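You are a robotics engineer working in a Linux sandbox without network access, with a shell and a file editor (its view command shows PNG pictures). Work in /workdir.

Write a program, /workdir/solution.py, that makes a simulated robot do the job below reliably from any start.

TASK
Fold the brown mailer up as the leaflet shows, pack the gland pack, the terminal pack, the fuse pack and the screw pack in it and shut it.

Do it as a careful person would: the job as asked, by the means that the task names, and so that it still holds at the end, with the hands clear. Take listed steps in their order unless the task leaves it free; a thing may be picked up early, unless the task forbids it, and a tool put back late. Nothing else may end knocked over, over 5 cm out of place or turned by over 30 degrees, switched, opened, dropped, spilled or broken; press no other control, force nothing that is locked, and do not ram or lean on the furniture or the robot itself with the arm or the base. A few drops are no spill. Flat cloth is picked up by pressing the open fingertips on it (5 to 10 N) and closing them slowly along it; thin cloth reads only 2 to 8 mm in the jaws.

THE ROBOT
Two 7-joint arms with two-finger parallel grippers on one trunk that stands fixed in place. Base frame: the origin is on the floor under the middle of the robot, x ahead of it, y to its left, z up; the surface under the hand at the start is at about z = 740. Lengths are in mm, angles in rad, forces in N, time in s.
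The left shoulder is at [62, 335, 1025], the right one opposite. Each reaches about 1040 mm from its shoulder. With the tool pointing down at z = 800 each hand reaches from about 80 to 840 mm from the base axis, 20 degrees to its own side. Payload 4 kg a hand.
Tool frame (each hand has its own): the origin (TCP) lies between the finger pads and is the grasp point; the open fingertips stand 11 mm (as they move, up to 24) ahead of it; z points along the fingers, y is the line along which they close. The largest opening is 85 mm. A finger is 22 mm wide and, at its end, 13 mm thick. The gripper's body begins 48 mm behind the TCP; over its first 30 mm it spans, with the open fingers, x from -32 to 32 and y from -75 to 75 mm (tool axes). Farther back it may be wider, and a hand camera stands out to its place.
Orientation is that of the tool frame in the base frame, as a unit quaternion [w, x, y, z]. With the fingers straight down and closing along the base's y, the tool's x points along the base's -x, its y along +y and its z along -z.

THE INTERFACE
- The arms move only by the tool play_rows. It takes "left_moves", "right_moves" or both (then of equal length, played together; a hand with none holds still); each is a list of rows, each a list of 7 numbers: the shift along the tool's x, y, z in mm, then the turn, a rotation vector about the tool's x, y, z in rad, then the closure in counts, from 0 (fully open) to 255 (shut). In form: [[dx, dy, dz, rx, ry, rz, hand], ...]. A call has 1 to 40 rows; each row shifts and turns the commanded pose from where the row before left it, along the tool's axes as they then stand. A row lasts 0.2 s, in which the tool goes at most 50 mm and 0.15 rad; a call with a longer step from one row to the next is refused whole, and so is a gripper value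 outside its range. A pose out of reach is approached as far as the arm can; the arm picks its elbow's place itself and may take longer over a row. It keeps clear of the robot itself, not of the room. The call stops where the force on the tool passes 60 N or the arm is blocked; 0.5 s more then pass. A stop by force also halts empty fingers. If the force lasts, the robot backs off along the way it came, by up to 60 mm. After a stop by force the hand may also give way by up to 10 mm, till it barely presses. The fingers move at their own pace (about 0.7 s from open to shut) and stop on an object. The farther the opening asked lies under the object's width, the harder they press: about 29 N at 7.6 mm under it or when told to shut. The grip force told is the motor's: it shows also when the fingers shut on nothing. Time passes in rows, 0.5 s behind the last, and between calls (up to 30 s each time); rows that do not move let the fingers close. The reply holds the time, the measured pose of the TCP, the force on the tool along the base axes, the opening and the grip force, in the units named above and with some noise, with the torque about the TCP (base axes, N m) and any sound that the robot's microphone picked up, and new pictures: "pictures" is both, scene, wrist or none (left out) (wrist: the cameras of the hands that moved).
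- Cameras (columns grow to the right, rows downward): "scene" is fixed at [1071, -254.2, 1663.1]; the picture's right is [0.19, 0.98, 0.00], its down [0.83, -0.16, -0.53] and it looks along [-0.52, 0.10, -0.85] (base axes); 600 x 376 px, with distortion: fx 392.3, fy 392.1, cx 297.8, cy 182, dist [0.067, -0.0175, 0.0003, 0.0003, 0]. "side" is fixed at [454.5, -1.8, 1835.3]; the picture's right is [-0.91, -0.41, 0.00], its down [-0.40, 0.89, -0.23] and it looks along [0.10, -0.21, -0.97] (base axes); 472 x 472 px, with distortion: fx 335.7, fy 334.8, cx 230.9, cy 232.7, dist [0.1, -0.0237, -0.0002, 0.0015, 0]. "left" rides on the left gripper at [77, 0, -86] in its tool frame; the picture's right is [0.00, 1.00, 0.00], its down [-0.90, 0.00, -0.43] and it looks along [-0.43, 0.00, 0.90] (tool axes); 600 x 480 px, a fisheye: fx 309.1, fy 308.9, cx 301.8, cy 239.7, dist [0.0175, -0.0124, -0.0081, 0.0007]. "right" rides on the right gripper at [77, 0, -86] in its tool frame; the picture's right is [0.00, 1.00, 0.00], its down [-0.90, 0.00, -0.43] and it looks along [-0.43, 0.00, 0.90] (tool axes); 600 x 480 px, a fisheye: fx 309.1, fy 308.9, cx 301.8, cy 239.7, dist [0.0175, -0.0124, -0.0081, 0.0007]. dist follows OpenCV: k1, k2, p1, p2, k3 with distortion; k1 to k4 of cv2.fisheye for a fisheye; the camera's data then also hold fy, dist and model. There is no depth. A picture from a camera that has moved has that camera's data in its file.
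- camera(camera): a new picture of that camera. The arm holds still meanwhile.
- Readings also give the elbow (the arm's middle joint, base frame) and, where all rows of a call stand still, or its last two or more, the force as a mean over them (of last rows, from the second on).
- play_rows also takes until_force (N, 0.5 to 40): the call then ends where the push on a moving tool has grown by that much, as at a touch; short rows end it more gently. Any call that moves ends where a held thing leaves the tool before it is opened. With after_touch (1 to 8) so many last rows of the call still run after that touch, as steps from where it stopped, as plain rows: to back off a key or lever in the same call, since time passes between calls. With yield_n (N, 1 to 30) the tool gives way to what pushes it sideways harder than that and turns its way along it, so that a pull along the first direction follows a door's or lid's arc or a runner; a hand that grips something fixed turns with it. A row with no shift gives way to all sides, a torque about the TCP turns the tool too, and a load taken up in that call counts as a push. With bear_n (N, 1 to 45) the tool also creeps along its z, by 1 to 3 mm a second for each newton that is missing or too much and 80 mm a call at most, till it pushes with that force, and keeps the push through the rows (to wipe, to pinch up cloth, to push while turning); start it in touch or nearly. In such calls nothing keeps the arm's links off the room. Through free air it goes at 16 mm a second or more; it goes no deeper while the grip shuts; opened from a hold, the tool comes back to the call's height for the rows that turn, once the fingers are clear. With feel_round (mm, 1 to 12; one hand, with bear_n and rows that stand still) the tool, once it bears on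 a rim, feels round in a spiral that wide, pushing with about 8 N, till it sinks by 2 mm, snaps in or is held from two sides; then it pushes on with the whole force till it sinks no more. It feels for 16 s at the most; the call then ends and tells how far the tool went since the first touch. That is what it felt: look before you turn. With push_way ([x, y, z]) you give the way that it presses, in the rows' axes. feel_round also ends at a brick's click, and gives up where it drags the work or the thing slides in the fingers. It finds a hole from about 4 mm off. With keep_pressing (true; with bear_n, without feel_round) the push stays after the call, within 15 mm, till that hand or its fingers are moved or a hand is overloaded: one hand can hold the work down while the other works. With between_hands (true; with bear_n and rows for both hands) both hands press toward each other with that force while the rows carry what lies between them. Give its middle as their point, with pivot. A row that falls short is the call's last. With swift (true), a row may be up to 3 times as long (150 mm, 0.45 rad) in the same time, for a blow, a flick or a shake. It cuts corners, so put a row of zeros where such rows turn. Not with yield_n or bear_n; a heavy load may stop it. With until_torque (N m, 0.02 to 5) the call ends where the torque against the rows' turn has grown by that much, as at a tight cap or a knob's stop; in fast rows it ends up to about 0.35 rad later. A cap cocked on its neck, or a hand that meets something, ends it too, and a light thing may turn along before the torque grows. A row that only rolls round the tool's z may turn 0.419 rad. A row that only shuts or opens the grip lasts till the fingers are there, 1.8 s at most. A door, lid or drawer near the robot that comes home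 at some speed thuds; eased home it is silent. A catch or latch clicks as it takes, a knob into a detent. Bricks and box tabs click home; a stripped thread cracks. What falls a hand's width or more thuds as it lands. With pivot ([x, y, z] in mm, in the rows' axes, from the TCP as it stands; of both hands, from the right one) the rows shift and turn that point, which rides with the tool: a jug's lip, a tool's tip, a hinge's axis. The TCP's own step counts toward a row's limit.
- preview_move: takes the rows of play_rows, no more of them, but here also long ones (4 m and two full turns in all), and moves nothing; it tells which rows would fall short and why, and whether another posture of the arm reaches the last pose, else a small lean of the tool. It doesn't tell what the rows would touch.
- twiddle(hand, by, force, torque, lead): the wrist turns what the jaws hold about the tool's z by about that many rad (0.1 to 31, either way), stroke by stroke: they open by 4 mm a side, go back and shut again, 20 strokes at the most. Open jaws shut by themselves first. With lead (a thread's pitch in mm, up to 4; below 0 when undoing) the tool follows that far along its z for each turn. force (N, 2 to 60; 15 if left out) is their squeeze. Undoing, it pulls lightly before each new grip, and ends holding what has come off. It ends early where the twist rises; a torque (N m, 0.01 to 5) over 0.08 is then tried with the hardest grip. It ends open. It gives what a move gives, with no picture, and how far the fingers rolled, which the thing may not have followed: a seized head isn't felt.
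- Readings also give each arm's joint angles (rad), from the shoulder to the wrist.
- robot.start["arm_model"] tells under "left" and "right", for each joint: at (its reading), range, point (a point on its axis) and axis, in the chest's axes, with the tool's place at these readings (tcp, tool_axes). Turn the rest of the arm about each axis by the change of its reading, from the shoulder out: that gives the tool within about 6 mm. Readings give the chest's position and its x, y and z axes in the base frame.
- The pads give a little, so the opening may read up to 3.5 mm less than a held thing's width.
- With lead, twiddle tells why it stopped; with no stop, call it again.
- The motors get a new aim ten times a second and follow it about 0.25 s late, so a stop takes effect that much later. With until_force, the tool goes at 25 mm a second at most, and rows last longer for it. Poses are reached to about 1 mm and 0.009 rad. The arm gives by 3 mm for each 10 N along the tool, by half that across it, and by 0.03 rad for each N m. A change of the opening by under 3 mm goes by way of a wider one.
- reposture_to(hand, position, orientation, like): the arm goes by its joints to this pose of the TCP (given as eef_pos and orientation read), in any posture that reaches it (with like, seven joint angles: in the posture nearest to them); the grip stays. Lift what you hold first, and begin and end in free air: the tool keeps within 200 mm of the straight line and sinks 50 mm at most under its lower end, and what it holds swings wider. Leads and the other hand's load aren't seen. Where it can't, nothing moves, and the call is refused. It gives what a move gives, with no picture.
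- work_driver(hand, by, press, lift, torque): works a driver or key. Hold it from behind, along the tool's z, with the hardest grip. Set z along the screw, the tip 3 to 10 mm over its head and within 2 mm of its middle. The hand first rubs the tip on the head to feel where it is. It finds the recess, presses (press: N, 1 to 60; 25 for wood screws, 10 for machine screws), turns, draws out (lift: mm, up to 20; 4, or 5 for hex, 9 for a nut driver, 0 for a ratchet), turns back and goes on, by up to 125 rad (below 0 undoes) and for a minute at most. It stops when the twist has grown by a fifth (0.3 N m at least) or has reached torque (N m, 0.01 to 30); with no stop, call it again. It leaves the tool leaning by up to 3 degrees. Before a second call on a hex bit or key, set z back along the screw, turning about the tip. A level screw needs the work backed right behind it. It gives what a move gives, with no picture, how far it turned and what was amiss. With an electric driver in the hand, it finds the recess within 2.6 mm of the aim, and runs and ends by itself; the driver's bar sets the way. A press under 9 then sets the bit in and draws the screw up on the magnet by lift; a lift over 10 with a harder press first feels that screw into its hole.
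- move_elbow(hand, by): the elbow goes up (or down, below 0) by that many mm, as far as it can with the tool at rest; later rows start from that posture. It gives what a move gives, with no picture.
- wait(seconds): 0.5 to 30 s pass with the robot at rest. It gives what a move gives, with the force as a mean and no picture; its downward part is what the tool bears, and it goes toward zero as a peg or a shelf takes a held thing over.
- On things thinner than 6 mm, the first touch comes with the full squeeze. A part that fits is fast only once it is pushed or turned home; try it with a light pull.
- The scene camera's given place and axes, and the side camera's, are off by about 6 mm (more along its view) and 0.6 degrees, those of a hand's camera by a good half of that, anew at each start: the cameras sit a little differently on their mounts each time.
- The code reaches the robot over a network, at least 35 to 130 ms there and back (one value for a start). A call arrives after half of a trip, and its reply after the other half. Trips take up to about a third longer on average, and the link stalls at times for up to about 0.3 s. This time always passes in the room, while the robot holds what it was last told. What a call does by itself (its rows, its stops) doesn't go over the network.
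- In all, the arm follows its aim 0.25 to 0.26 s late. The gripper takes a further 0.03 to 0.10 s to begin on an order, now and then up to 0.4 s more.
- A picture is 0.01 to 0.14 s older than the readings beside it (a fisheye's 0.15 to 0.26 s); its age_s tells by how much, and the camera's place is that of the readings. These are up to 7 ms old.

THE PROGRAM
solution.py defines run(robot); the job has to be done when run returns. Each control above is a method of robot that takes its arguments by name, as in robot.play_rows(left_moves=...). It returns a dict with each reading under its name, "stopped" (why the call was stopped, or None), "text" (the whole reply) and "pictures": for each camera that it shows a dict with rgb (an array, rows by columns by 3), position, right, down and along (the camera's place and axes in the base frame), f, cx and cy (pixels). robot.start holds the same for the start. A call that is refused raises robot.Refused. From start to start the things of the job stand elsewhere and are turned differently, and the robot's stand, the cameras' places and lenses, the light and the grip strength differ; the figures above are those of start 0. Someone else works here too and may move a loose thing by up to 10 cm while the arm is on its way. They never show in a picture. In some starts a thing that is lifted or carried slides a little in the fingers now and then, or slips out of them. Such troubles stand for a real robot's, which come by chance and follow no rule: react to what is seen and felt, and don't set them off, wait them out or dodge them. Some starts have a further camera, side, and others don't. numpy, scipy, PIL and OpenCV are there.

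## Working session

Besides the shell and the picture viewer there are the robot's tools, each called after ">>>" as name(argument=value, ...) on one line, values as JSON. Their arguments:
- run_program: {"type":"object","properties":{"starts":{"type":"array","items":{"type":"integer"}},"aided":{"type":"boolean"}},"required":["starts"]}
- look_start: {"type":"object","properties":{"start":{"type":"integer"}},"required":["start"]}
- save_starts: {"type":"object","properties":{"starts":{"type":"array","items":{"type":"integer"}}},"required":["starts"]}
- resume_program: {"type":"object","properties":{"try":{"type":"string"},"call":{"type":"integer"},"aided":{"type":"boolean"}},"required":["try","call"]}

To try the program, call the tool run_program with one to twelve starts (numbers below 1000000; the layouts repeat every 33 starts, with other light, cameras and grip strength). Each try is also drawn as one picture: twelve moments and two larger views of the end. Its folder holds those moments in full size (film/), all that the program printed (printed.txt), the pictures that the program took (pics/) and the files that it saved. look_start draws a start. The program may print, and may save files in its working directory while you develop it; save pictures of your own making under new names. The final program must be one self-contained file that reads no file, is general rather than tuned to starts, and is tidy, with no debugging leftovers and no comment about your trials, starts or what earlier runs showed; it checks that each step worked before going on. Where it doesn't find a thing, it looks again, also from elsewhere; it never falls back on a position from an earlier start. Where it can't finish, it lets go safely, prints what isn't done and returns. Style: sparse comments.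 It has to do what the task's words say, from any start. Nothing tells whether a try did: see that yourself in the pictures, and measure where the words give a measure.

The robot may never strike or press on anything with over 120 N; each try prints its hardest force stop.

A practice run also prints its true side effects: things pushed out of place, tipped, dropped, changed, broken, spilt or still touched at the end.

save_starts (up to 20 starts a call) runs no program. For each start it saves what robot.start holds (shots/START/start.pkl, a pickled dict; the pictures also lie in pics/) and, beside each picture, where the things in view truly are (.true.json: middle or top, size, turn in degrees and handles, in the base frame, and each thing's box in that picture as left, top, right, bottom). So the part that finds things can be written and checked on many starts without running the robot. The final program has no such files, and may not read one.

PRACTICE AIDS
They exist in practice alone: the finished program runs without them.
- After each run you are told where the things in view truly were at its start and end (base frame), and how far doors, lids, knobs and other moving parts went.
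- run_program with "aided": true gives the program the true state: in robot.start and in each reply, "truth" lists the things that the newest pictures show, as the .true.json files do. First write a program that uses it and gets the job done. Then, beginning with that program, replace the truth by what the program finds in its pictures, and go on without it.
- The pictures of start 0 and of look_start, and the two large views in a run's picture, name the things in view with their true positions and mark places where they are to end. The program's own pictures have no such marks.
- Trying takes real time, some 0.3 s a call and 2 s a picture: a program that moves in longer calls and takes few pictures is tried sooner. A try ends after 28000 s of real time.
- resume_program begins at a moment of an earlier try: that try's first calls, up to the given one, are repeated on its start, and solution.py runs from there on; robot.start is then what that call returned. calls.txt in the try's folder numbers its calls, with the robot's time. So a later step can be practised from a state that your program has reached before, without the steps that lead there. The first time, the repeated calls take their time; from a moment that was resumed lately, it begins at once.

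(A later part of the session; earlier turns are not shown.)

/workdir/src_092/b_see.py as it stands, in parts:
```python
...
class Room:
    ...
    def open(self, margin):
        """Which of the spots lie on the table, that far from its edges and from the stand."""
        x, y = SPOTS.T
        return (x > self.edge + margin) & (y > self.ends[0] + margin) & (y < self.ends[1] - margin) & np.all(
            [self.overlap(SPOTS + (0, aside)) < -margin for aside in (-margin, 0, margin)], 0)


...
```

```bash
cd /workdir && ls runs/094_start6/pics/*.png | head -24 | xargs -n1 basename | tr '\n' ' '; grep -E "^push" runs/094_start6/log.txt | head -14 | cut -c1-50; echo; awk '/^PURCHASE/{n++} n==2' runs/094_start30/log.txt | grep ^push | cut -c1-50 | sed -n '6,30p' | awk 'NR%2==1'; python3 - <<'E'
from PIL import Image
import glob
fs=sorted(glob.glob('runs/094_start6/pics/*.png'))[:22]
fs=[f for f in fs if 'side' not in f][3:19]
W=Image.new('RGB',(1600,1280))
from PIL import ImageDraw
for i,f in enumerate(fs):
    im=Image.open(f).resize((400,320)); ImageDraw.Draw(im).text((5,5),f[-14:],fill='yellow'); W.paste(im,(i%4*400,i//4*320))
W.save('/tmp/a.png')
E
```

```text
000_left.png 000_right.png 000_scene.png 000_side.png 008_left.png 009_right.png 013_left.png 014_right.png 015_scene.png 016_side.png 019_scene.png 020_side.png 021_left.png 022_right.png 055_left.png 056_right.png 060_left.png 061_right.png 062_scene.png 063_side.png 069_scene.png 070_side.png 071_left.png 072_right.png push t37 at 8.5 hold 0.6 F0,0 H-7,33 None
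push t38 at 15.0 hold 2.9 F6,2 H-4,31 None
push t40 at 19.4 hold 3.5 F9,3 H-2,32 None
push t41 at 25.8 hold 5.5 F12,4 H-0,31 None
push t42 at 33.6 hold 7.7 F15,5 H2,31 None
push t44 at 42.3 hold 10.4 F18,6 H5,31 None
push t45 at 50.1 hold 12.3 F20,6 H7,32 None
push t47 at 57.5 hold 13.4 F21,6 H9,32 None
push t48 at 64.3 hold 14.5 F21,6 H10,31 None
push t50 at 70.9 hold 15.2 F22,7 H11,32 None
push t51 at 77.2 hold 15.8 F22,6 H11,32 None
push t52 at 83.2 hold 16.3 F23,6 H12,32 None
push t59 at 104.2 hold 15.3 F11,4 H11,32 None
push t61 at 127.1 hold 13.8 F2,2 H10,33 None

push t266 at 40.4 hold 13.6 F20,8 H8,33 None
push t274 at 54.5 hold 15.7 F23,9 H10,32 None
push t288 at 66.2 hold 18.9 F25,9 H14,33 None
push t302 at 85.8 hold 17.1 F21,8 H15,31 None
```

View /tmp/a.png

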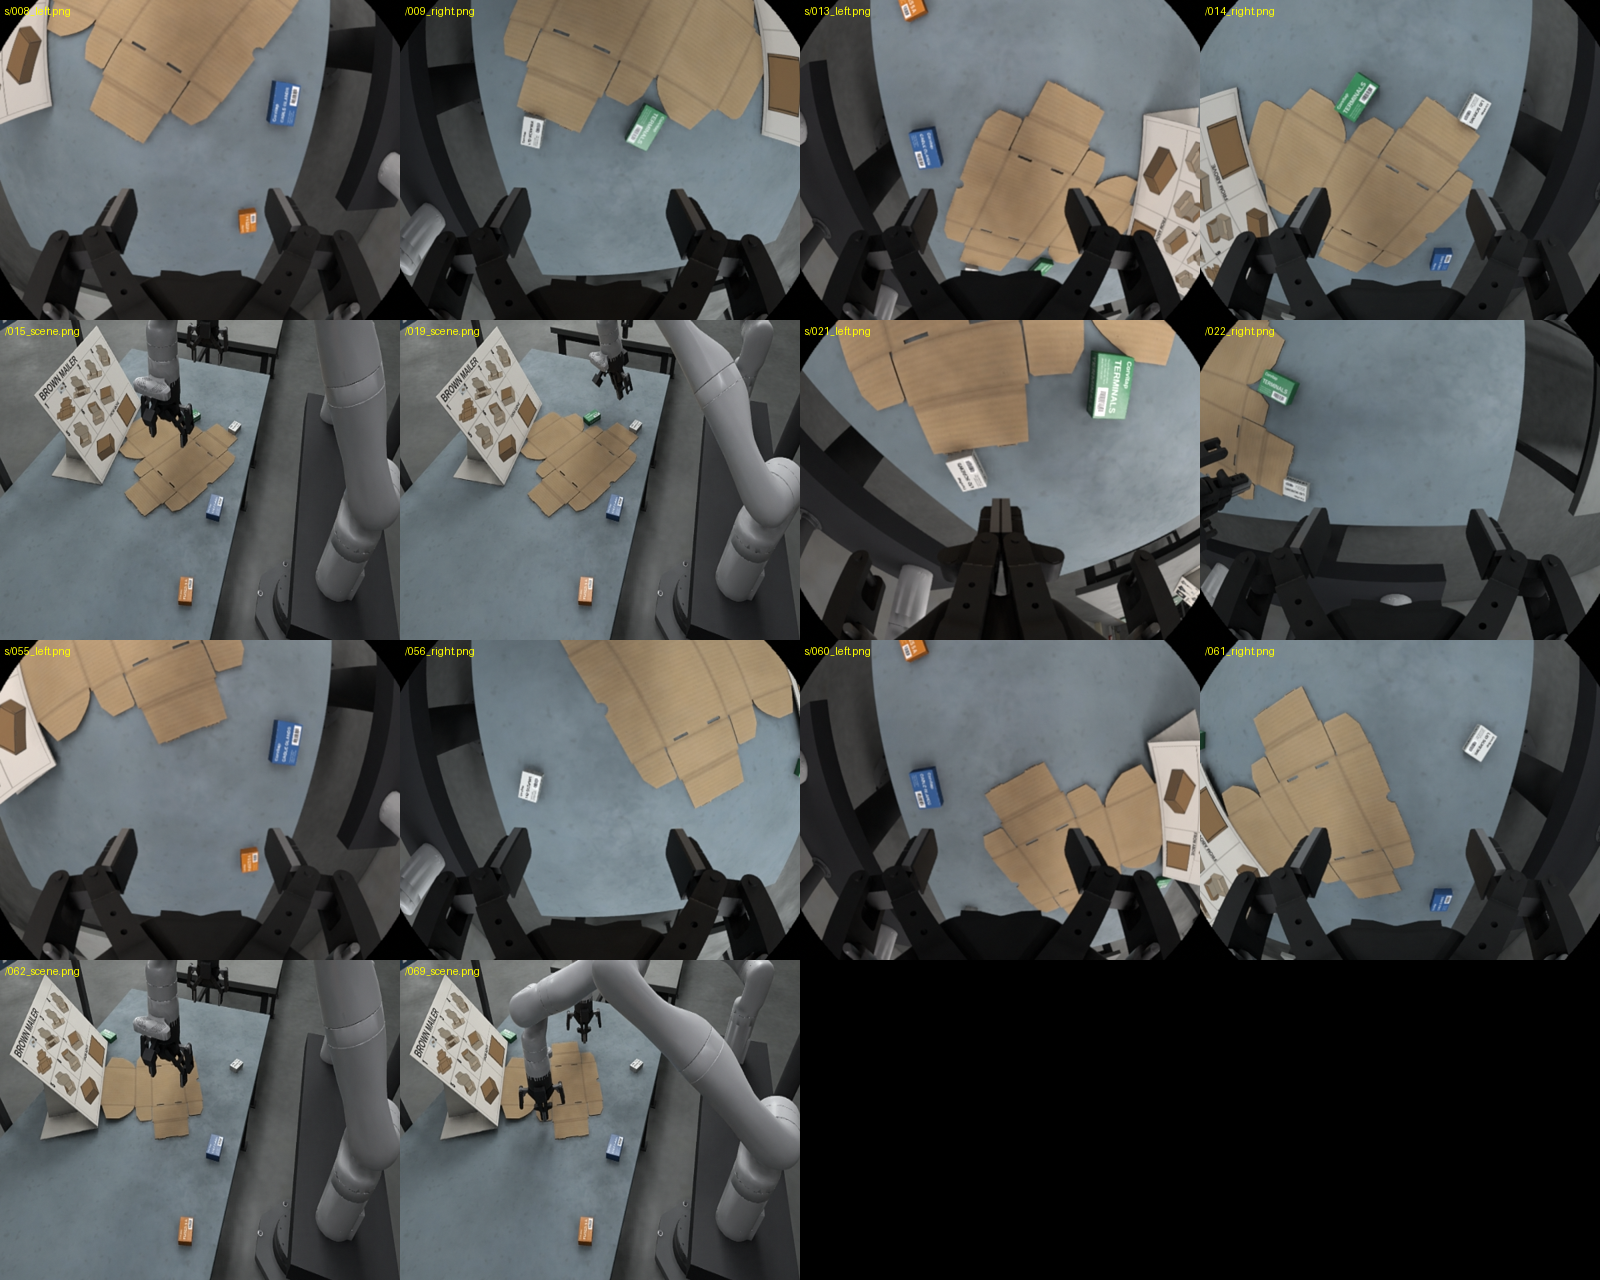

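```bash
cd /workdir && cat src/e_job.py && cat mk.py mkfinal.py && ls runs | tail -5
```

```text
HOME = np.array([504.0, 0, 90])
NOOK = np.array([171.3, 75.6, 0])
OUTLINE = spread((0, 0, 0), {}, {name: rim[0][::3] for name, rim in RIMS.items()})[:, :2]
HOLDS = {name: points for name in PANELS if len(points := within(PANELS[name][3], 9, 17))}


def outline(place):
    return OUTLINE @ rz(place[2])[:2, :2].T + place[:2]


def diagonal(turn):
    """The nook that, with the one opposite, lies most across the robot's front when the sheet is turned so far from home."""
    return NOOK * (1, 1 if wrap(turn, 180) < 0 else -1, 1)


class Job:
    def __init__(self, robot):
        self.arms, self.eyes = Arms(robot), Eyes(robot)
        self.folder = Folder(self.arms)
        self.place, self.folds = self.eyes.find_blank(self.eyes.first), {}
        self.packs, self.packed, self.fumbled = {}, [], set()

    @property
    def place(self):
        return np.r_[self.folder.centre[:2], self.folder.yaw]

    @place.setter
    def place(self, place):
        self.folder.centre, self.folder.yaw = np.r_[place[:2], TABLE], place[2]

    def attempt(self, step, *args):
        """Whether a step went through; if not, the hands let go."""
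        try:
            step(*args)
            return True
        except Trouble as trouble:
            self.folder.show("AGAIN " + str(trouble))
            self.let_go()
            return False

    def let_go(self):
        arms = self.arms
        with suppress(Trouble):
            arms.move({h: [arms.pose(h) + (counts(min(85, arms.opening(h) + 8)),)] for h in HANDS}, hold=3)
        for h in HANDS:
            p, R = arms.pose(h)
            if p[2] < 940:
                with suppress(Trouble):
                    p = p - 70 * R[:, 2]
                    arms.go(h, (p, R), (np.r_[min(p[0], 600), p[1], 1000], R), step=30)
            arms.unflip(h)

    def rest(self, *sides):
        self.arms.move({HAND[s]: [(np.array([450.0, s * 340, 960]), tool(0), OPEN)] for s in sides})
        for s in sides:
            self.arms.unflip(HAND[s])

    def unwind(self):
        """Rolls the wrists from their stops to the middle of their range."""
        arms, paths = self.arms, {}
        for s, h in HAND.items():
            p, R = np.array([480.0, s * 260, 1010]), arms.pose(h)[1]
            paths[h] = [(p, R), (p, R @ rz(-90 * s * np.sign(arms.last[h + "_joint angles"][6]))), (p, tool(0))]
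        arms.move(paths, turn=0.149)
        for h in HANDS:
            arms.unflip(h)
        arms.raise_elbows()

    def survey(self):
        """Looks the table over with the hands rolled both ways, which also shows how the cameras sit."""
        arms, eyes, (x, y, _), views = self.arms, self.eyes, self.place, []
        spot = {s: np.array([np.clip(x, 470, 560), np.clip(y, -80, 80) + s * 190, 980]) for s in SIDES}
        for az in (-85, 85):
            arms.move({HAND[s]: [(spot[s], tool(0), OPEN)] for s in SIDES}, turn=0.149)
            arms.move({HAND[s]: [(spot[s], tool(s * az))] for s in SIDES}, turn=0.149, hold=2)
            views += eyes.look(*HANDS)
        views += eyes.look(*eyes.fixed)
        self.place = eyes.find_blank(views)
        self.room = Room(views, self.place)
        self.leaflet = eyes.find_leaflet(views, [(self.room.stand + 20, y, 0) for y in (-120, 120)])
        self.place = eyes.fit(views, self.place, {}, {}, calibrate=not self.caught())[0]; self.report("survey")
        self.room = Room(views, self.place); log("ROOM", self.room.edge, self.room.ends, self.room.stand, self.room.overlap(outline(self.place)).max().round())
        self.spot_packs(views)

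    def under_leaflet(self, names=PANELS):
        """These panels' rims along the leaflet: how far they lie past its foot, and where."""
        rim = spread(self.place, {}, {name: RIMS[name][0] for name in names}, names)[:, :2]
        rim = (rim - self.leaflet[:2]) @ rz(self.leaflet[2])[:2, :2]
        return np.vstack([rim[abs(rim[:, 1]) < 215], (-999, 0)]).T

    def caught(self):
        log("DEPTH %.0f" % self.under_leaflet()[0].max(), I(self.leaflet), I(self.place), 't%.0f' % self.arms.last['time_s'])
        return self.under_leaflet()[0].max() > -2

    def spot_packs(self, views):
        allowed = self.room.open(15)
        for pack in PACKS:
            near, score = self.eyes.spot_pack(views, pack, allowed)
            if score > 0.6 and pack not in self.packed:
                self.packs[pack] = near
                allowed = allowed & (cdist(SPOTS, [near])[:, 0] > 40)
        log("SPOT", *self.packs.values())

    def others(self, pack):
        return np.array([at for name, at in self.packs.items() if name != pack] + [(0, 0)])

    def side_of(self, pack):
        """Each hand takes the two packs that lie nearer to it, as long as it reaches them."""
        ys = {name: self.packs.get(name, (0, 0))[1] for name in PACKS}
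        left = ys[pack] > 0 if abs(ys[pack]) > 150 else pack in sorted(ys, key=ys.get)[2:]
        return 1 if left else -1

    def look_round(self):
        self.rest(*SIDES)
        self.arms.move({HAND[s]: [(np.array([480.0, s * 330, 1060]), tool(0))] for s in SIDES}, hold=2)
        self.spot_packs(self.eyes.look(*HANDS, *self.eyes.fixed))

    def hover(self, hand, spot):
        self.arms.go(hand, reaching(hand, (*spot, TABLE + 120), 0, OPEN_TIP) + (OPEN,), hold=2)
        return self.eyes.look(hand)[0]

    def lay_flat(self, hand, pack, view, place):
        """Lays a pack that has come to stand on its side or end down again, label up. Tells whether it stood."""
        length, width, thickness = PACKS[pack]
        height = feel_height(self.arms, hand, *place, thickness + 7); log("HEIGHT %.1f" % height)
        if height < thickness + 11:
            return False
        size = (length, thickness, width) if height < (length + width) / 2 else (width, thickness, length)
        x, y, yaw = self.eyes.fit_pack(view, pack, place[:2], size)[0]
        face = np.array([[(0.5, a, z) for a in np.linspace(-0.4, 0.4, 20)] for z in np.linspace(0.15, 0.85, 12)]) * (thickness, size[0], size[2])

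        def printed(facing):
            view = self.hover(hand, (x - 60, y) + 110 * rz(facing)[:2, 0]); log("FACE", I((x, y, facing)), view.sample(view.light, face @ rz(facing).T + (x, y, TABLE)).std(1).mean())
            return view.sample(view.light, face @ rz(facing).T + (x, y, TABLE)).std(1).mean()

        tip_over(self.arms, hand, x, y, max((yaw - 90, yaw + 90), key=printed), size)
        return True

    def sight(self, hand, pack):
        """Hovers over a pack till it is seen to lie flat and right below."""
        for _ in range(7):
            if pack in self.packs:
                aim = self.packs[pack]
                view = self.hover(hand, aim)
                allowed = self.room.open(0) & (cdist(SPOTS, [aim])[:, 0] < 150) & (cdist(SPOTS, self.others(pack)).min(1) > 36)
                near, score = self.eyes.spot_pack([view], pack, allowed)
                place, misfit = self.eyes.fit_pack(view, pack, near, PACKS[pack]); self.report_pack(pack, place, score, misfit)
                if score > 0.15 and misfit < (0.45 if pack in self.fumbled else 0.35):
                    self.packs[pack] = place[:2]
                    if np.linalg.norm(place[:2] - aim) < 30 and not (pack in self.fumbled and self.lay_flat(hand, pack, view, place)):
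                        self.fumbled.add(pack)
                        return place
                    continue
            self.look_round()
        self.fumbled.add(pack)
        raise Trouble(f"the {pack} wasn't found")

    def legs(self):
        """The way to slide the flat sheet home: for each leg, the nooks to hold it by and the places it passes."""
        (x, y, yaw), room, legs = self.place, self.room, []
        off = wrap(yaw - HOME[2])
        for goal in (0,) if abs(off) < 98 else (90 * np.sign(off), 0):
            nook, path = diagonal((off + goal) / 2), []
            for yaw in HOME[2] + np.linspace(off, goal, int(abs(goal - off) / 7) + 2):
                nearest = room.edge + max(100, 24 + abs((rz(yaw) @ nook)[0]))
                farthest = room.stand - 25 - outline(np.r_[0, 0, yaw])[:, 0].max()
                path.append(np.r_[min(max(HOME[0], nearest), farthest), HOME[1], yaw])
            start = np.r_[x, y, path[0][2]]
            legs.append((nook, [start, np.r_[min(x, path[0][0]), start[1:]], *path]))
            (x, y, _), off = path[-1], goal
        return legs

    def in_the_way(self, points, margin=0):
        """Which of the points the sheet would sweep over, or the hands as they fold it."""
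        places = [place for _, path in self.legs() for a, b in zip(path, path[1:]) for place in np.linspace(a, b, 4)]
        swept = cKDTree(np.vstack([outline(place) for place in places])).query(points, distance_upper_bound=90)[0] < 55 + margin
        x, y = abs(points - HOME[:2]).T - margin
        return swept | (points[:, 0] < HOME[0] + 180 + margin) & (y < 340) | (x < 85) & (y < 460)

    def park(self, pack):
        side = self.side_of(pack)
        hand = HAND[side]
        self.rest(-side)
        (x, y, yaw), others = self.sight(hand, pack), self.others(pack)

        def elbow_room(grip):
            reach = rz(grip.azimuth(yaw))[:2, 1] * (grip.width / 2 + 20)
            return min(65, cdist([(x, y) + reach, (x, y) - reach], others).min())

        spots = SPOTS[self.room.open(60) & (cdist(SPOTS, others).min(1) > 115) & (cdist(SPOTS, [SHOULDER[hand][:2]])[:, 0] < 675)]
        spots = spots[~self.in_the_way(spots, 22)]
        if not len(spots):
            raise Trouble(f"there is no room to set the {pack} aside")
        spot = spots[cdist(spots, [(600, side * 450), (x, y)]).dot((1, 0.4)).argmin()]
        grip = max((Grip(hand, pack, across) for across in (True, False)), key=elbow_room)
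        grip.pick(self.arms, x, y, yaw, 35)
        grip.put(self.arms, *spot)
        self.packs[pack] = spot
        self.fumbled.remove(pack)

    def misplaced(self, pack):
        if pack not in self.packs:
            return True
        at = self.packs[pack][None]
        return self.in_the_way(at)[0] or cdist(at, self.others(pack)).min() < 92

    def slide(self, nook, path):
        """Slides the sheet along a path, with a fingertip in each of two opposite nooks of its outline."""
        arms, facing = self.arms, wrap((path[0][2] + path[-1][2]) / 2, 180)

        def poses(place, height, gap=0, squeeze=0):
            Q, found = rz(place[2]), {}
            for corner in (nook, -nook):
                hand = HAND[1 if (Q @ corner)[1] > 0 else -1]
                point = np.r_[place[:2], TABLE + height] + Q @ (corner + gap * np.sign(corner))
                p, R = reaching(hand, point, wrap(place[2] - facing, 180) + facing, TIP)
                found[hand] = p + arms.give(hand, -squeeze * Q @ corner / np.linalg.norm(corner), R), R, SHUT
            return found

        def through(*stops, **options):
            arms.move({h: [poses(*stop)[h] for stop in stops] for h in HANDS}, **options)

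        through((path[0], 80, 12))
        arms.raise_elbows()
        through((path[0], 30, 12), hold=2)
        self.glance(*HANDS)
        shift = np.r_[self.place[:2] - path[0][:2], wrap(self.place[2] - path[0][2])]
        if np.any(abs(shift) > (35, 35, 12)):
            return through((path[0], 120, 12))
        path[0] = path[0] + shift
        through((path[0], 8, 12), (path[0], -3.5, 12), step=9); self.folder.show("down")
        through((path[0], -3.5, 0, 4), step=5, hold=1); self.folder.show("squeeze")
        if max(arms.pose(h)[0][2] + TIP * arms.pose(h)[1][2, 2] - poses(path[0], 0)[h][0][2] - TIP * arms.aim[h][1][2, 2] for h in HANDS) < 1.6:
            through(*[(place, -3.5, 0, 4) for place in path], step=22, hold=2); self.folder.show("carried")
            self.place = path[0] = path[-1]
        through((path[0], -1), (path[0], -1, 4), (path[0], 120, 6), step=20)

    def glance(self, *cameras):
        views = self.eyes.look(*self.eyes.fixed, *cameras)
        self.place = self.eyes.fit(views, self.eyes.find_blank(views), {}, {})[0]; self.report("glance")

    def purchase(self):
        """The holding hand's side, where it pins the sheet, and where the other pushes the leaflet:
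        beside the caught flap, if another part of the sheet serves as a fulcrum."""
        def wrist(side, points, azimuth, length):
            return np.linalg.norm(points + length * np.transpose(cs(azimuth)) - SHOULDER[HAND[side]][:2], axis=1)

        flap = max(PANELS, key=lambda name: self.under_leaflet([name])[0].max())
        depth, across = self.under_leaflet([flap])
        middle = np.average(across, weights=np.maximum(depth - min(0, depth.max() - 6), 0))
        depth, across = self.under_leaflet([name for name in PANELS if name != flap])
        swing = np.arctan2(-depth, abs(across - middle)) + 9 * (abs(across - middle) < 55)
        across = np.clip(middle + (swing.min() < 0.45) * (middle - across[swing.argmin()]), -196, 196); log("FLAP", flap, "middle %.0f swing %.2f" % (middle, swing.min()))
        push, holds, options = self.leaflet[:2] + across * rz(self.leaflet[2])[:2, 1], spread(self.place, {}, HOLDS, HOLDS)[:, :2], []
        length, heading = np.linalg.norm(push - holds, axis=1), np.degrees(np.arctan2(*(push - holds).T[::-1]))
        for side in SIDES:
            slant = wrap(heading - self.leaflet[2])
            cost = abs(slant) + 0.05 * abs(length - 330) + 0.2 * np.maximum(wrist(-side, push, heading + 180 + side * 30, 257) - 620, 0) - 0.02 * side * holds[:, 1]
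            fit = (length > 245) & (abs(slant) < 25) & (wrist(side, holds, heading + side * 45, 85) < 705)
            options += [(score, side, hold) for score, hold in zip(cost[fit], holds[fit])]
        if not options:
            raise Lost("the sheet is caught in the leaflet, out of reach")
        best = min(options, key=lambda option: option[0]); log("PURCHASE across %.0f cost %.0f" % (across, best[0]), best[1], I(best[2]), I(push))
        return *best[1:], push

    def draw_out(self, limit):
        """Pins the sheet down and pushes lightly on the leaflet's foot; under a steady push the flap creeps out."""
        arms, (side, hold, push) = self.arms, self.purchase()
        holder, pusher, heading = HAND[side], HAND[-side], np.degrees(np.arctan2(*(push - hold)[::-1]))
        way, aside = rz(heading)[:, 0], -side * rz(heading)[:, 1]

        def holding(height, force=(0, 0, 0)):
            R = tool(heading + side * 50, 16, heading + side * 45)
            return np.r_[hold, TABLE + height] - R @ (11, 0, TIP) + arms.give(holder, np.array(force), R), R, SHUT

        def pushing(by, height=38, out=0):
            R = tool(heading + side * 25, 56, heading + 180 + side * 30)
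            return np.r_[push, TABLE + height] + by * way + out * aside - R[:, 2] * TIP, R, SHUT

        arms.move({holder: [holding(110)], pusher: [(np.array([540.0, push[1] - side * 250, 980]), tool(0), OPEN)]}, hold=1)
        x, y, yaw = self.place
        self.glance(*HANDS)
        hold, push = (self.place[:2] + rz(self.place[2] - yaw)[:2, :2] @ (point - (x, y)) for point in (hold, push))
        arms.go(holder, holding(15))
        arms.go(holder, holding(4, (0, 0, -10)), step=10)
        arms.bear(holder, 33, (0, 0, -1), 5, keep_pressing=True); self.folder.show("held")
        arms.go(pusher, pushing(-60, 110, out=60), pushing(-15))
        stroke = min(125, limit - self.leaflet[0] + 25)
        for i, force in enumerate((12, 12, 12, 17, 21, 24, *[26] * 70)):
            arms.bear(pusher, force, way + (0, 0, 0.1), 4); self.report_push(pusher, holder, way, pushing(0)[0], holding(3)[0])
            felt = -way @ arms.force(pusher)
            if way @ (arms.pose(pusher)[0] - pushing(0)[0]) > stroke or i > 5 and felt < 8:
                break
            if felt > 22:
                arms.wait(5)
        self.let_go()

    def free_sheet(self):
        self.unwind()
        self.survey()
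        start, limit = self.place, self.leaflet[0] + 90
        for _ in range(8):
            if self.caught() and self.place[0] > start[0] + 25:
                self.attempt(self.slide, diagonal(wrap(self.place[2] - HOME[2])), [self.place, np.r_[start[:2], self.place[2]]])
                self.survey()
            if not self.caught():
                return
            if self.leaflet[0] < limit - 25:
                self.attempt(self.draw_out, limit)
                self.survey()
        if self.caught():
            raise Trouble("the sheet is stuck fast under the leaflet")

    def bring_home(self):
        for _ in range(14):
            off = np.r_[self.place[:2] - HOME[:2], wrap(self.place[2] - HOME[2])]
            if any(map(self.misplaced, PACKS)):
                for pack in filter(self.misplaced, PACKS):
                    any(self.attempt(self.park, pack) for _ in range(3))
            elif np.any(abs(off - (2, 0, 0)) > (5, 12, 2.5)):
                self.attempt(self.slide, *self.legs()[0])
            else:
                return
            self.survey()
        raise Trouble("the sheet couldn't be brought before the robot")

    def look(self, hinges=(), sides=SIDES):
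        """Finds the mailer anew, and the folds of those hinges that may be far from where they should be."""
        f, eyes = self.folder, self.eyes
        doubt = {name: 3 for name in ("front", "back", "lid") if name in self.folds} | dict.fromkeys(hinges, 8)
        for post in ((215, -60, 230), (270, -90, 290)):
            self.arms.move({HAND[s]: [f.pose(s, post, az=OUT, lean=20) + (OPEN,)] for s in sides}, hold=2)
            views = eyes.look(*[HAND[s] for s in sides], *eyes.fixed)
            self.place, self.folds, agreeing = eyes.fit(views, *eyes.match(views, self.place, self.folds, hinges), doubt, reaches=(8, 5, 4, 3)); self.report("look")
            if agreeing > 260:
                return views
        raise Lost("the mailer doesn't lie as it should")

    def fold(self, what, act, goals, slack, sides=SIDES):
        """Does a step till the hinges are seen to stand at their goals."""
        for _ in range(3):
            self.seen, self.folds = self.folds, self.folds | goals
            try:
                act()
                self.look(slack, sides)
            except Trouble as trouble:
                self.folder.show("AGAIN " + str(trouble))
                self.let_go()
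                self.look(slack)
                continue
            if all(abs(self.folds[name] - goals[name]) < slack[name] for name in slack):
                return
            self.folder.show("AGAIN " + what)
        raise Trouble(f"the {what} didn't fold")

    def raise_front(self):
        self.look()
        self.fold("front wall", lambda: self.folder.front_wall(160), {"front": 87, ("front ear", 1): -12, ("front ear", -1): -12}, {"front": 9})

    def raise_back(self):
        self.fold("back wall", lambda: self.folder.back_wall(162), {"back": 92, "lid": 5}, {"back": 11})

    def fold_ears(self, s):
        def act():
            f.hold_front(-s)
            if self.seen["back"] + self.seen["lid"] > 96:
                f.lean_back(s)
            f.ears(s, 160)
            f.free_front(-s)

        f, ears = self.folder, [("front ear", s), ("back ear", s)]
        self.fold("ears", act, dict.fromkeys(ears, 90) | {"back": 82}, dict.fromkeys(ears, 30) | {"back": 30})

    def roll_side(self, s):
        def act():
            clicks = self.arms.clicks
            f.hold_front(-s)
            if max(self.seen.get(wall, 0) for wall in walls) > 20:
                f.flatten_side(s)
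            f.prop_back(s)
            f.side_wall(s)
            f.lock_side(s)
            f.seat_side(s, clicks)
            f.free_front(-s)

        f, walls = self.folder, [("outer", s), ("top", s), ("inner", s)]
        self.fold("side wall", act, dict.fromkeys(walls, 90) | {"back": 86}, dict(zip(walls, (10, 35, 35))))

    def slots(self):
        order = sorted(PACKS, key=lambda pack: -self.packs[pack][1])
        pairs = {s: sorted(order[::s][:2], key=lambda pack: -s * PACKS[pack][0]) for s in SIDES}
        return [(pairs[s][i], s, min(76 - PACKS[pairs[s][i]][0] / 2, 45), row * (3.5 + PACKS[pairs[s][i]][1] / 2)) for i, row in enumerate((1, -1)) for s in SIDES]

    def make_room(self, pack, side):
        """Keeps the mailer in the middle, unless the hand needs that room to pick up a pack."""
        y = side * np.clip(side * self.packs[pack][1] - 250, -160, 0)
        if abs(y - self.place[1]) > 25:
            self.rest(side)
            self.folder.drag(-side, y)
            self.look()

    def stow(self, pack, side, u, v):
        hand = HAND[side]
        self.make_room(pack, side)
        self.rest(-side)
        grip = Grip(hand, pack, off=max(v - 14, 0))
        grip.pick(self.arms, *self.sight(hand, pack), 80)
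        grip.stow(self.folder, side, u, v)

    def holds(self, pack):
        """Whether the pack shows in the mailer; if not, it is looked for."""
        views, (length, width, height) = self.look()[:2], PACKS[pack]
        floor = plane(np.arange(-84, 85, 4), np.arange(-52, 53, 4), height + 3) @ rz(self.place[2]).T + (*self.place[:2], 0)
        log("HOLDS", pack, I([view.sample(view.coloured(pack), floor).sum() * 16 / length / width for view in views]))
        if max(view.sample(view.coloured(pack), floor).sum() for view in views) * 16 > 0.5 * length * width:
            return True
        self.look_round()
        return np.all(abs((self.packs[pack] - self.place[:2]) @ rz(self.place[2])[:2, :2]) < (90, 55))

    def fill(self):
        self.look_round()
        for pack, *slot in self.slots():
            for _ in range(5):
                self.attempt(self.stow, pack, *slot)
                if self.holds(pack):
                    self.packed.append(pack)
                    del self.packs[pack]
                    break
            else:
                raise Trouble(f"the {pack} didn't get in")

    def fold_wings(self):
        def act():
            f.both(lambda s: [f.pose(s, (190, 0, 230), az=OUT, lean=12)])
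            self.arms.raise_elbows()
            f.wings()
            f.lower_lid(1)

        f, wings = self.folder, [("wing", s) for s in SIDES]
        self.fold("wings", act, dict.fromkeys(wings, 88) | {"back": 91, "lid": 65}, dict.fromkeys(wings, 25) | {"lid": 20}, [1])

    def shut(self):
        def act():
            f.tuck(1)
            f.tuck_in(1)
            f.press_lid(1)

        f = self.folder
        self.fold("lid", act, {"back": 86, "lid": 93, "tuck": 86}, {"lid": 6, "tuck": 20})
        self.rest(*SIDES)

    def steps(self):
        return [("free the sheet", self.free_sheet),
                ("lay the sheet before the robot", self.bring_home),
                ("raise the front wall", self.raise_front),
                ("raise the back wall", self.raise_back),
                ("fold the left ears in", lambda: self.fold_ears(1)),
                ("fold the right ears in", lambda: self.fold_ears(-1)),
                ("lock the right side wall", lambda: self.roll_side(-1)),
                ("lock the left side wall", lambda: self.roll_side(1)),
                ("put the packs in", self.fill),
                ("fold the wings", self.fold_wings),
                ("shut the lid", self.shut)]


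def run(robot):
    job = Job(robot)
    steps = job.steps()
    for i, (_, step) in enumerate(steps):
        try:
            step()
        except (Trouble, Lost, robot.Refused) as trouble:
            print(f"Stopped: {trouble}. Not done: {', '.join(name for name, _ in steps[i:])}.")
            with suppress(robot.Refused):
                job.let_go()
            return
    print("The mailer is folded, packed and shut.")
import sys,glob
a=sys.argv[1:]; stop=None
if a and a[-1].startswith('stop='): stop=a.pop()[5:]
res=None
if a:
    d='runs/'+a[0] if '_' in a[0] else glob.glob('runs/%03d_*'%int(a[0]))[0]; stage=a[1]; want=a[2] if len(a)>2 else stage
    mf=glob.glob(d+'/**/marks.txt',recursive=True)[0]
    l=[x for x in open(mf) if x.startswith('@ '+want+' ')][-1].split()
    res=(stage,l[3])
    calls=[x.split() for x in open(d+'/calls.txt')]
    print('try',d[5:],'call',[c[0] for c in calls if abs(float(c[1])-float(l[2]))<0.06])
src=''.join(open(f).read() for f in sorted(glob.glob('src/*.py')))+open('e1.py').read()+f'\nRESUME={res!r}\nSTOP={stop!r}\n'
compile(src,'solution.py','exec'); open('solution.py','w').write(src)
import re,glob,sys
src=''.join(open(f).read() for f in sorted(glob.glob('src/[a-y]*.py')))
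dbg=r'(?:self\.show|self\.folder\.show|folder\.show|self\.report|self\.report_pack|self\.report_push|log)\('
out=[]
for l in src.split('\n'):
    if re.match(r'\s*'+dbg,l) or re.match(r'\s*self\.debug =',l) or l.startswith('FACES ='): continue
    out.append(re.sub(r'; '+dbg+'.*$','',l))
src='\n'.join(out)
src=re.sub(r'except Trouble as trouble:\n(?![^\n]*trouble)','except Trouble:\n',src)
src='"""Folds the mailer, packs it and shuts it."""\n'+src
for w in ('show(','report',' log(','truth','debug',' I('): assert w not in src,w
compile(src,'solution.py','exec'); open(sys.argv[1] if len(sys.argv)>1 else 'solution.py','w').write(src); print(len(src.split('\n')),'lines')
094_start17
094_start2
094_start23
094_start30
094_start6
```

```bash
cd /workdir && cat src/a_core.py && cat src/z_dev.py && cat lg.sh
```

```text
import re
from contextlib import suppress
from itertools import product

import cv2
import numpy as np
from scipy.spatial import cKDTree
from scipy.spatial.distance import cdist
from scipy.spatial.transform import Rotation

HANDS, SIDES = ("left", "right"), (1, -1)
TABLE = 740.0
OPEN, SHUT = 0, 255


class Trouble(Exception):
    """A step went wrong, and may be tried again."""


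class Lost(Exception):
    """The mailer is in no state to go on with."""


def cs(deg):
    return np.cos(np.radians(deg)), np.sin(np.radians(deg))


def wrap(deg, period=360):
    return (deg + period / 2) % period - period / 2


def rot(axis, deg):
    return Rotation.from_rotvec(np.array(axis, float) * np.radians(deg)).as_matrix()


def rz(deg):
    return rot([0, 0, 1], deg)


def tool(az, lean=0, toward=0):
    """Fingers down with the camera at azimuth az, then the body leaned toward an azimuth."""
    c, s = cs(toward)
    return rot([-s, c, 0], lean) @ rz(az) @ np.diag([1.0, -1, -1])


class Arms:
    """Moves the hands through poses in the base frame and keeps track of what they were told."""

    def __init__(self, robot):
        self.robot, self.last = robot, robot.start
        self.model = robot.start.get("arm_model")
        self.aim = {h: self.pose(h) for h in HANDS}
        self.grip, self.clicks = {h: OPEN for h in HANDS}, 0

    def pose(self, hand):
        w, x, y, z = self.last[hand + "_orientation"]
        return np.array(self.last[hand + "_eef_pos"], float), Rotation.from_quat([x, y, z, w]).as_matrix()

    def force(self, hand):
        return np.array(self.last.get(hand + "_mean force", self.last[hand + "_contact_force"]), float)

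    def opening(self, hand):
        return self.last[hand + "_opening"]

    def move(self, paths, step=45, turn=0.145, hold=0, carrying=False, **options):
        """paths: for each hand a list of (position, rotation[, grip]); the hands keep in step."""
        now = {h: (*self.aim[h], self.grip[h]) for h in paths}
        plan = []
        for i in range(max(map(len, paths.values()))):
            legs, count = {}, 1
            for h, path in paths.items():
                p, R, *grip = path[min(i, len(path) - 1)]
                shift, spin = p - now[h][0], Rotation.from_matrix(now[h][1].T @ R).as_rotvec()
                legs[h] = shift, spin, int(grip[0]) if grip else now[h][2]
                count = max(count, np.linalg.norm(shift) / step, np.linalg.norm(spin) / turn)
            count = int(np.ceil(count))
            for _ in range(count):
                now = {h: (now[h][0] + shift / count, now[h][1] @ Rotation.from_rotvec(spin / count).as_matrix(), grip)
                       for h, (shift, spin, grip) in legs.items()}
                plan.append(now)
        plan += [now] * hold
        while plan:
            part, plan = plan[:40], plan[40:]
            self.last = self.robot.play_rows(**{h + "_moves": self.rows(h, part) for h in paths}, **options)
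            self.clicks += self.last["text"].count("click")
            stopped, meant = self.last["stopped"], dict(self.aim)
            done = min(len(part), int(re.search(r"row (\d+)|$", stopped).group(1) or 1)) if stopped else len(part)
            for h, (p, R, grip) in part[done - 1].items():
                self.aim[h], self.grip[h] = (p, R), grip
            if stopped:
                self.aim = {h: self.pose(h) for h in HANDS}
                if carrying or "left the tool" not in stopped:
                    raise Trouble(stopped)
                rest = part[done - 1:] + plan
                return self.move({h: [row[h] for row in rest] if h in paths else [meant[h]] for h in HANDS}, 49, 0.149, **options)
            for h in paths:
                (p, R), (want_p, want_R), load = self.pose(h), self.aim[h], np.linalg.norm(self.force(h))
                miss, twist = np.linalg.norm(p - want_p), np.degrees(Rotation.from_matrix(R.T @ want_R).magnitude())
                if miss > 15 + 0.9 * load or twist > 4 + 0.3 * load:
                    self.aim.update({h: self.pose(h) for h in paths})
                    raise Trouble(f"the {h} hand fell short by {miss:.0f} mm and {twist:.0f} degrees")
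                if load < 1.5 and not plan:
                    self.aim[h] = p, R

    def rows(self, hand, plan):
        rows, (p, R) = [], self.aim[hand]
        for next_p, next_R, grip in (row[hand] for row in plan):
            rows.append([*map(float, R.T @ (next_p - p)), *map(float, Rotation.from_matrix(R.T @ next_R).as_rotvec()), grip])
            p, R = next_p, next_R
        return rows

    def go(self, hand, *path, **options):
        self.move({hand: list(path)}, **options)

    def bear(self, hand, force, way, rows, **options):
        """Lets the hand creep along a way till it pushes with a force."""
        R = self.aim[hand][1]
        self.last = self.robot.play_rows(**{hand + "_moves": [[0] * 6 + [self.grip[hand]]] * rows}, bear_n=force,
                                         push_way=(R.T @ way / np.linalg.norm(way)).tolist(), **options)
        if self.last["stopped"]:
            self.aim = {h: self.pose(h) for h in HANDS}
            raise Trouble(self.last["stopped"])
        self.aim[hand] = self.pose(hand)[0] - self.give(hand, self.force(hand), R), R

    def wait(self, seconds):
        self.last = self.robot.wait(seconds=seconds)

    def raise_elbows(self):
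        for h in HANDS:
            self.last = self.robot.move_elbow(hand=h, by=200)

    def unflip(self, hand):
        """Brings an arm that is bent over backward at the shoulder or the wrist into its usual posture."""
        if min(self.last[hand + "_joint angles"][1::4]) < 0 and self.pose(hand)[0][2] > 930:
            with suppress(self.robot.Refused):
                self.last = self.robot.reposture_to(hand=hand, position=self.last[hand + "_eef_pos"], orientation=self.last[hand + "_orientation"],
                                                    like=[0, 0.5, 0, 1.5, 0, 1.2, -0.5])
                self.aim[hand] = self.pose(hand)

    def give(self, hand, force, R):
        """How far the hand yields to a force on it."""
        m = self.model[hand]
        frame, origin, points, axes = np.eye(3), np.zeros(3), [], []
        turns = np.array(self.last[hand + "_joint angles"]) - m["at"]
        for point, axis, q in zip(np.array(m["point"]), np.array(m["axis"]), turns):
            points.append(frame @ point + origin)
            axes.append(frame @ axis)
            step = Rotation.from_rotvec(axis * q).as_matrix()
            origin, frame = origin + frame @ (point - step @ point), frame @ step
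        J = np.cross(axes, frame @ m["tcp"] + origin - points)
        soft = np.array([0.67] * 4 + [2.85] * 3) * 1e-6
        return J.T @ (soft * (J @ force)) + 0.14 * force + 0.24 * R[:, 2] * (R[:, 2] @ force)


import time, pickle, base64
np.set_printoptions(suppress=True, precision=1, linewidth=220)
SHORT = {'front wall': 'F', 'back wall': 'B', 'lid': 'L', 'tuck flap': 'T'}
def short(n):
    n = n[13:]
    return SHORT.get(n) or n[0] + ''.join(w[0].upper() for w in n.split()[1:])
def angles(r): return {short(t['name']): t['now'] for t in r.get('truth', []) if 'now' in t}
def truth(r, name='brown mailer'):
    for t in r.get('truth', []):
        if t['name'] == name: return t
I=lambda a: '('+' '.join('%.1f'%x for x in a)+')'
def log(*a): print(*a, file=open('log.txt', 'a'))
def show(f, tag):
    r = f.arms.last; m = truth(r)
    ex = [l[:90] for l in r['text'].split('\n') if not l.startswith(('left', 'right', 'chest', 'time_s', 'stopped', 'stops so', 'pictures'))]
    tag.startswith('AGAIN') and print(tag[:110], 't%.0f' % r['time_s']); log(tag, 't%.0f' % r['time_s'], ' '.join('%s=%.0f' % kv for kv in sorted(angles(r).items()) if abs(kv[1]) > 0.9), '|',
          m and '%d,%d,%d y%d t%d' % (*m['centre'], m['yaw'], m['tilt']), *[x for s in SIDES for x in ('|', I(f.where(s)), I(f.felt(s)))], *ex)
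def both_(*a): log(*a); print(*a)
Folder.show = show
SEEN = {}
def look(self, *cameras):
    out = []
    for camera in cameras:
        r = self.robot.camera(camera=camera); out.append(View(camera, r['pictures'][camera], self))
        SEEN.update({t['name']: t for t in r.get('truth', [])})
    return out
Eyes.look = look
def nick(n): return {'front':'F','back':'B','lid':'L','tuck':'T'}.get(n) or ('l' if n[1]>0 else 'r')+{'front ear':'FE','back ear':'BE','wing':'W','outer':'OW','top':'WT','inner':'IW'}[n[0]]
def report(j, tag):
    m = SEEN.get('brown mailer'); d = j.eyes.debug
    log('SEE', tag, 't%.0f' % j.arms.last['time_s'], I(j.place), m and 'err '+I([*(j.place[:2]-m['centre'][:2]), wrap(j.place[2]-m['yaw'])]), 'n%d res%.2f u%s' % (len(d[1]), np.median(abs(d[1])), I(d[2][:3])),
        ' '.join('%s=%.0f' % (nick(k), v) for k, v in j.folds.items() if v != round(v)), '| true', ' '.join('%s=%.0f' % kv for kv in sorted(angles({'truth': SEEN.values()}).items()) if abs(kv[1]) > 0.9))
    SEEN.clear()
def report_pack(j, pack, place, score, misfit):
    m = SEEN.get(pack)
    log('PACK', pack[0], 't%.0f' % j.arms.last['time_s'], I(place), m and 'err '+I([*(place[:2]-m['centre'][:2]), wrap(place[2]-m['yaw'], 180)]), 'score %.2f misfit %.2f' % (score, misfit))
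    SEEN.clear()
def report_push(j, pusher, holder, way, p0, h0):
    a = j.arms; m = truth(a.last)
    log('push t%.0f at %.1f hold %.1f' % (a.last['time_s'], way @ (a.pose(pusher)[0] - p0), way @ (a.pose(holder)[0] - h0)), 'F%.0f,%.0f H%.0f,%.0f' % (-way @ a.force(pusher), a.force(pusher)[2], way @ a.force(holder), a.force(holder)[2]), m and '%d,%d y%d' % (*m['centre'][:2], m['yaw']))
Job.report, Job.report_pack, Job.report_push = report, report_pack, report_push
def mark(j, name):
    a, e = j.arms, j.eyes
    st = dict(job={k: v for k, v in vars(j).items() if k not in ('arms', 'eyes', 'folder', 'room')}, room=vars(j.room) if hasattr(j, 'room') else {}, aim=a.aim, grip=a.grip, place=j.place, mounts=e.mounts, table=e.table, fixed=e.fixed, model=a.model)
    print('@', name, a.last['time_s'], base64.b64encode(pickle.dumps(st)).decode(), file=open('marks.txt', 'a'))
class Spy:
    def __init__(s, robot): s.r = robot; s.start = robot.start; s.Refused = robot.Refused
    def __getattr__(s, name):
        def call(**k):
            r = getattr(s.r, name)(**k)
            if name != 'camera':
                print(name, '%.1f' % r['time_s'], *[x for h in HANDS for x in ('|', np.int32(r[h + '_eef_pos']), ' '.join('%.2f' % q for q in r[h + '_joint angles']), 'o%.1f' % r[h + '_opening'])], r['stopped'] or '',
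                      *[l[:200] for l in r['text'].split('\n') if not l.startswith(('left', 'right', 'chest', 'time_s', 'stopped', 'stops so', 'pictures'))], file=open('joints.txt', 'a'))
            return r
        return call
def run(robot):
    robot = Spy(robot)
    names = [n for n, _ in STAGES]; first = 0
    if RESUME:
        first = names.index(RESUME[0]); st = pickle.loads(base64.b64decode(RESUME[1]))
        j = Job.__new__(Job); j.arms = a = Arms(robot); j.seen = {}; j.eyes = e = Eyes.__new__(Eyes); j.folder = Folder(a); e.robot = robot
        j.room = Room.__new__(Room); vars(j.room).update(st.get('room', {})); vars(j).update(st['job']); a.aim, a.grip, a.model, j.place, e.mounts, e.table, e.fixed = (st[k] for k in ('aim', 'grip', 'model', 'place', 'mounts', 'table', 'fixed'))
        for h in HANDS:
            if np.linalg.norm(a.aim[h][0] - a.pose(h)[0]) > 40: a.aim[h], a.grip[h] = a.pose(h), counts(min(85, a.opening(h)))
    else: j = Job(robot)
    try:
        for n, fn in STAGES[first:]:
            mark(j, n); log('--', n)
            if n == STOP: break
            fn(j)
        else: mark(j, 'end')
        print('reached', n)
    except (Trouble, Lost, robot.Refused) as e:
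        both_('TROUBLE in', n, e); j.folder.show('at'); log(j.arms.last['left_joint angles'], j.arms.last['right_joint angles'])
#!/bin/bash
# lg.sh run every starts...
r=$1; e=$2; shift; shift
for k in "$@"; do d=runs/${r}_start$k; echo == $d; grep -vE "^(SEE|ROOM|SPOT|--|held|down|squeeze|\[)" $d/log.txt | awk -v e=$e '/^push/{n++; last=$0; if(n%e==6%e){print; last=""}; next}{if(last!="")print last; last="";n=0; if($0!=prev)print; prev=$0}' | cut -c1-100 | awk '/^DEPTH/{if($NF==t){keep=$0;next} if(keep)print keep; keep=$0;t=$NF;next}{if(keep)print keep;keep="";print}END{if(keep)print keep}'; done
```

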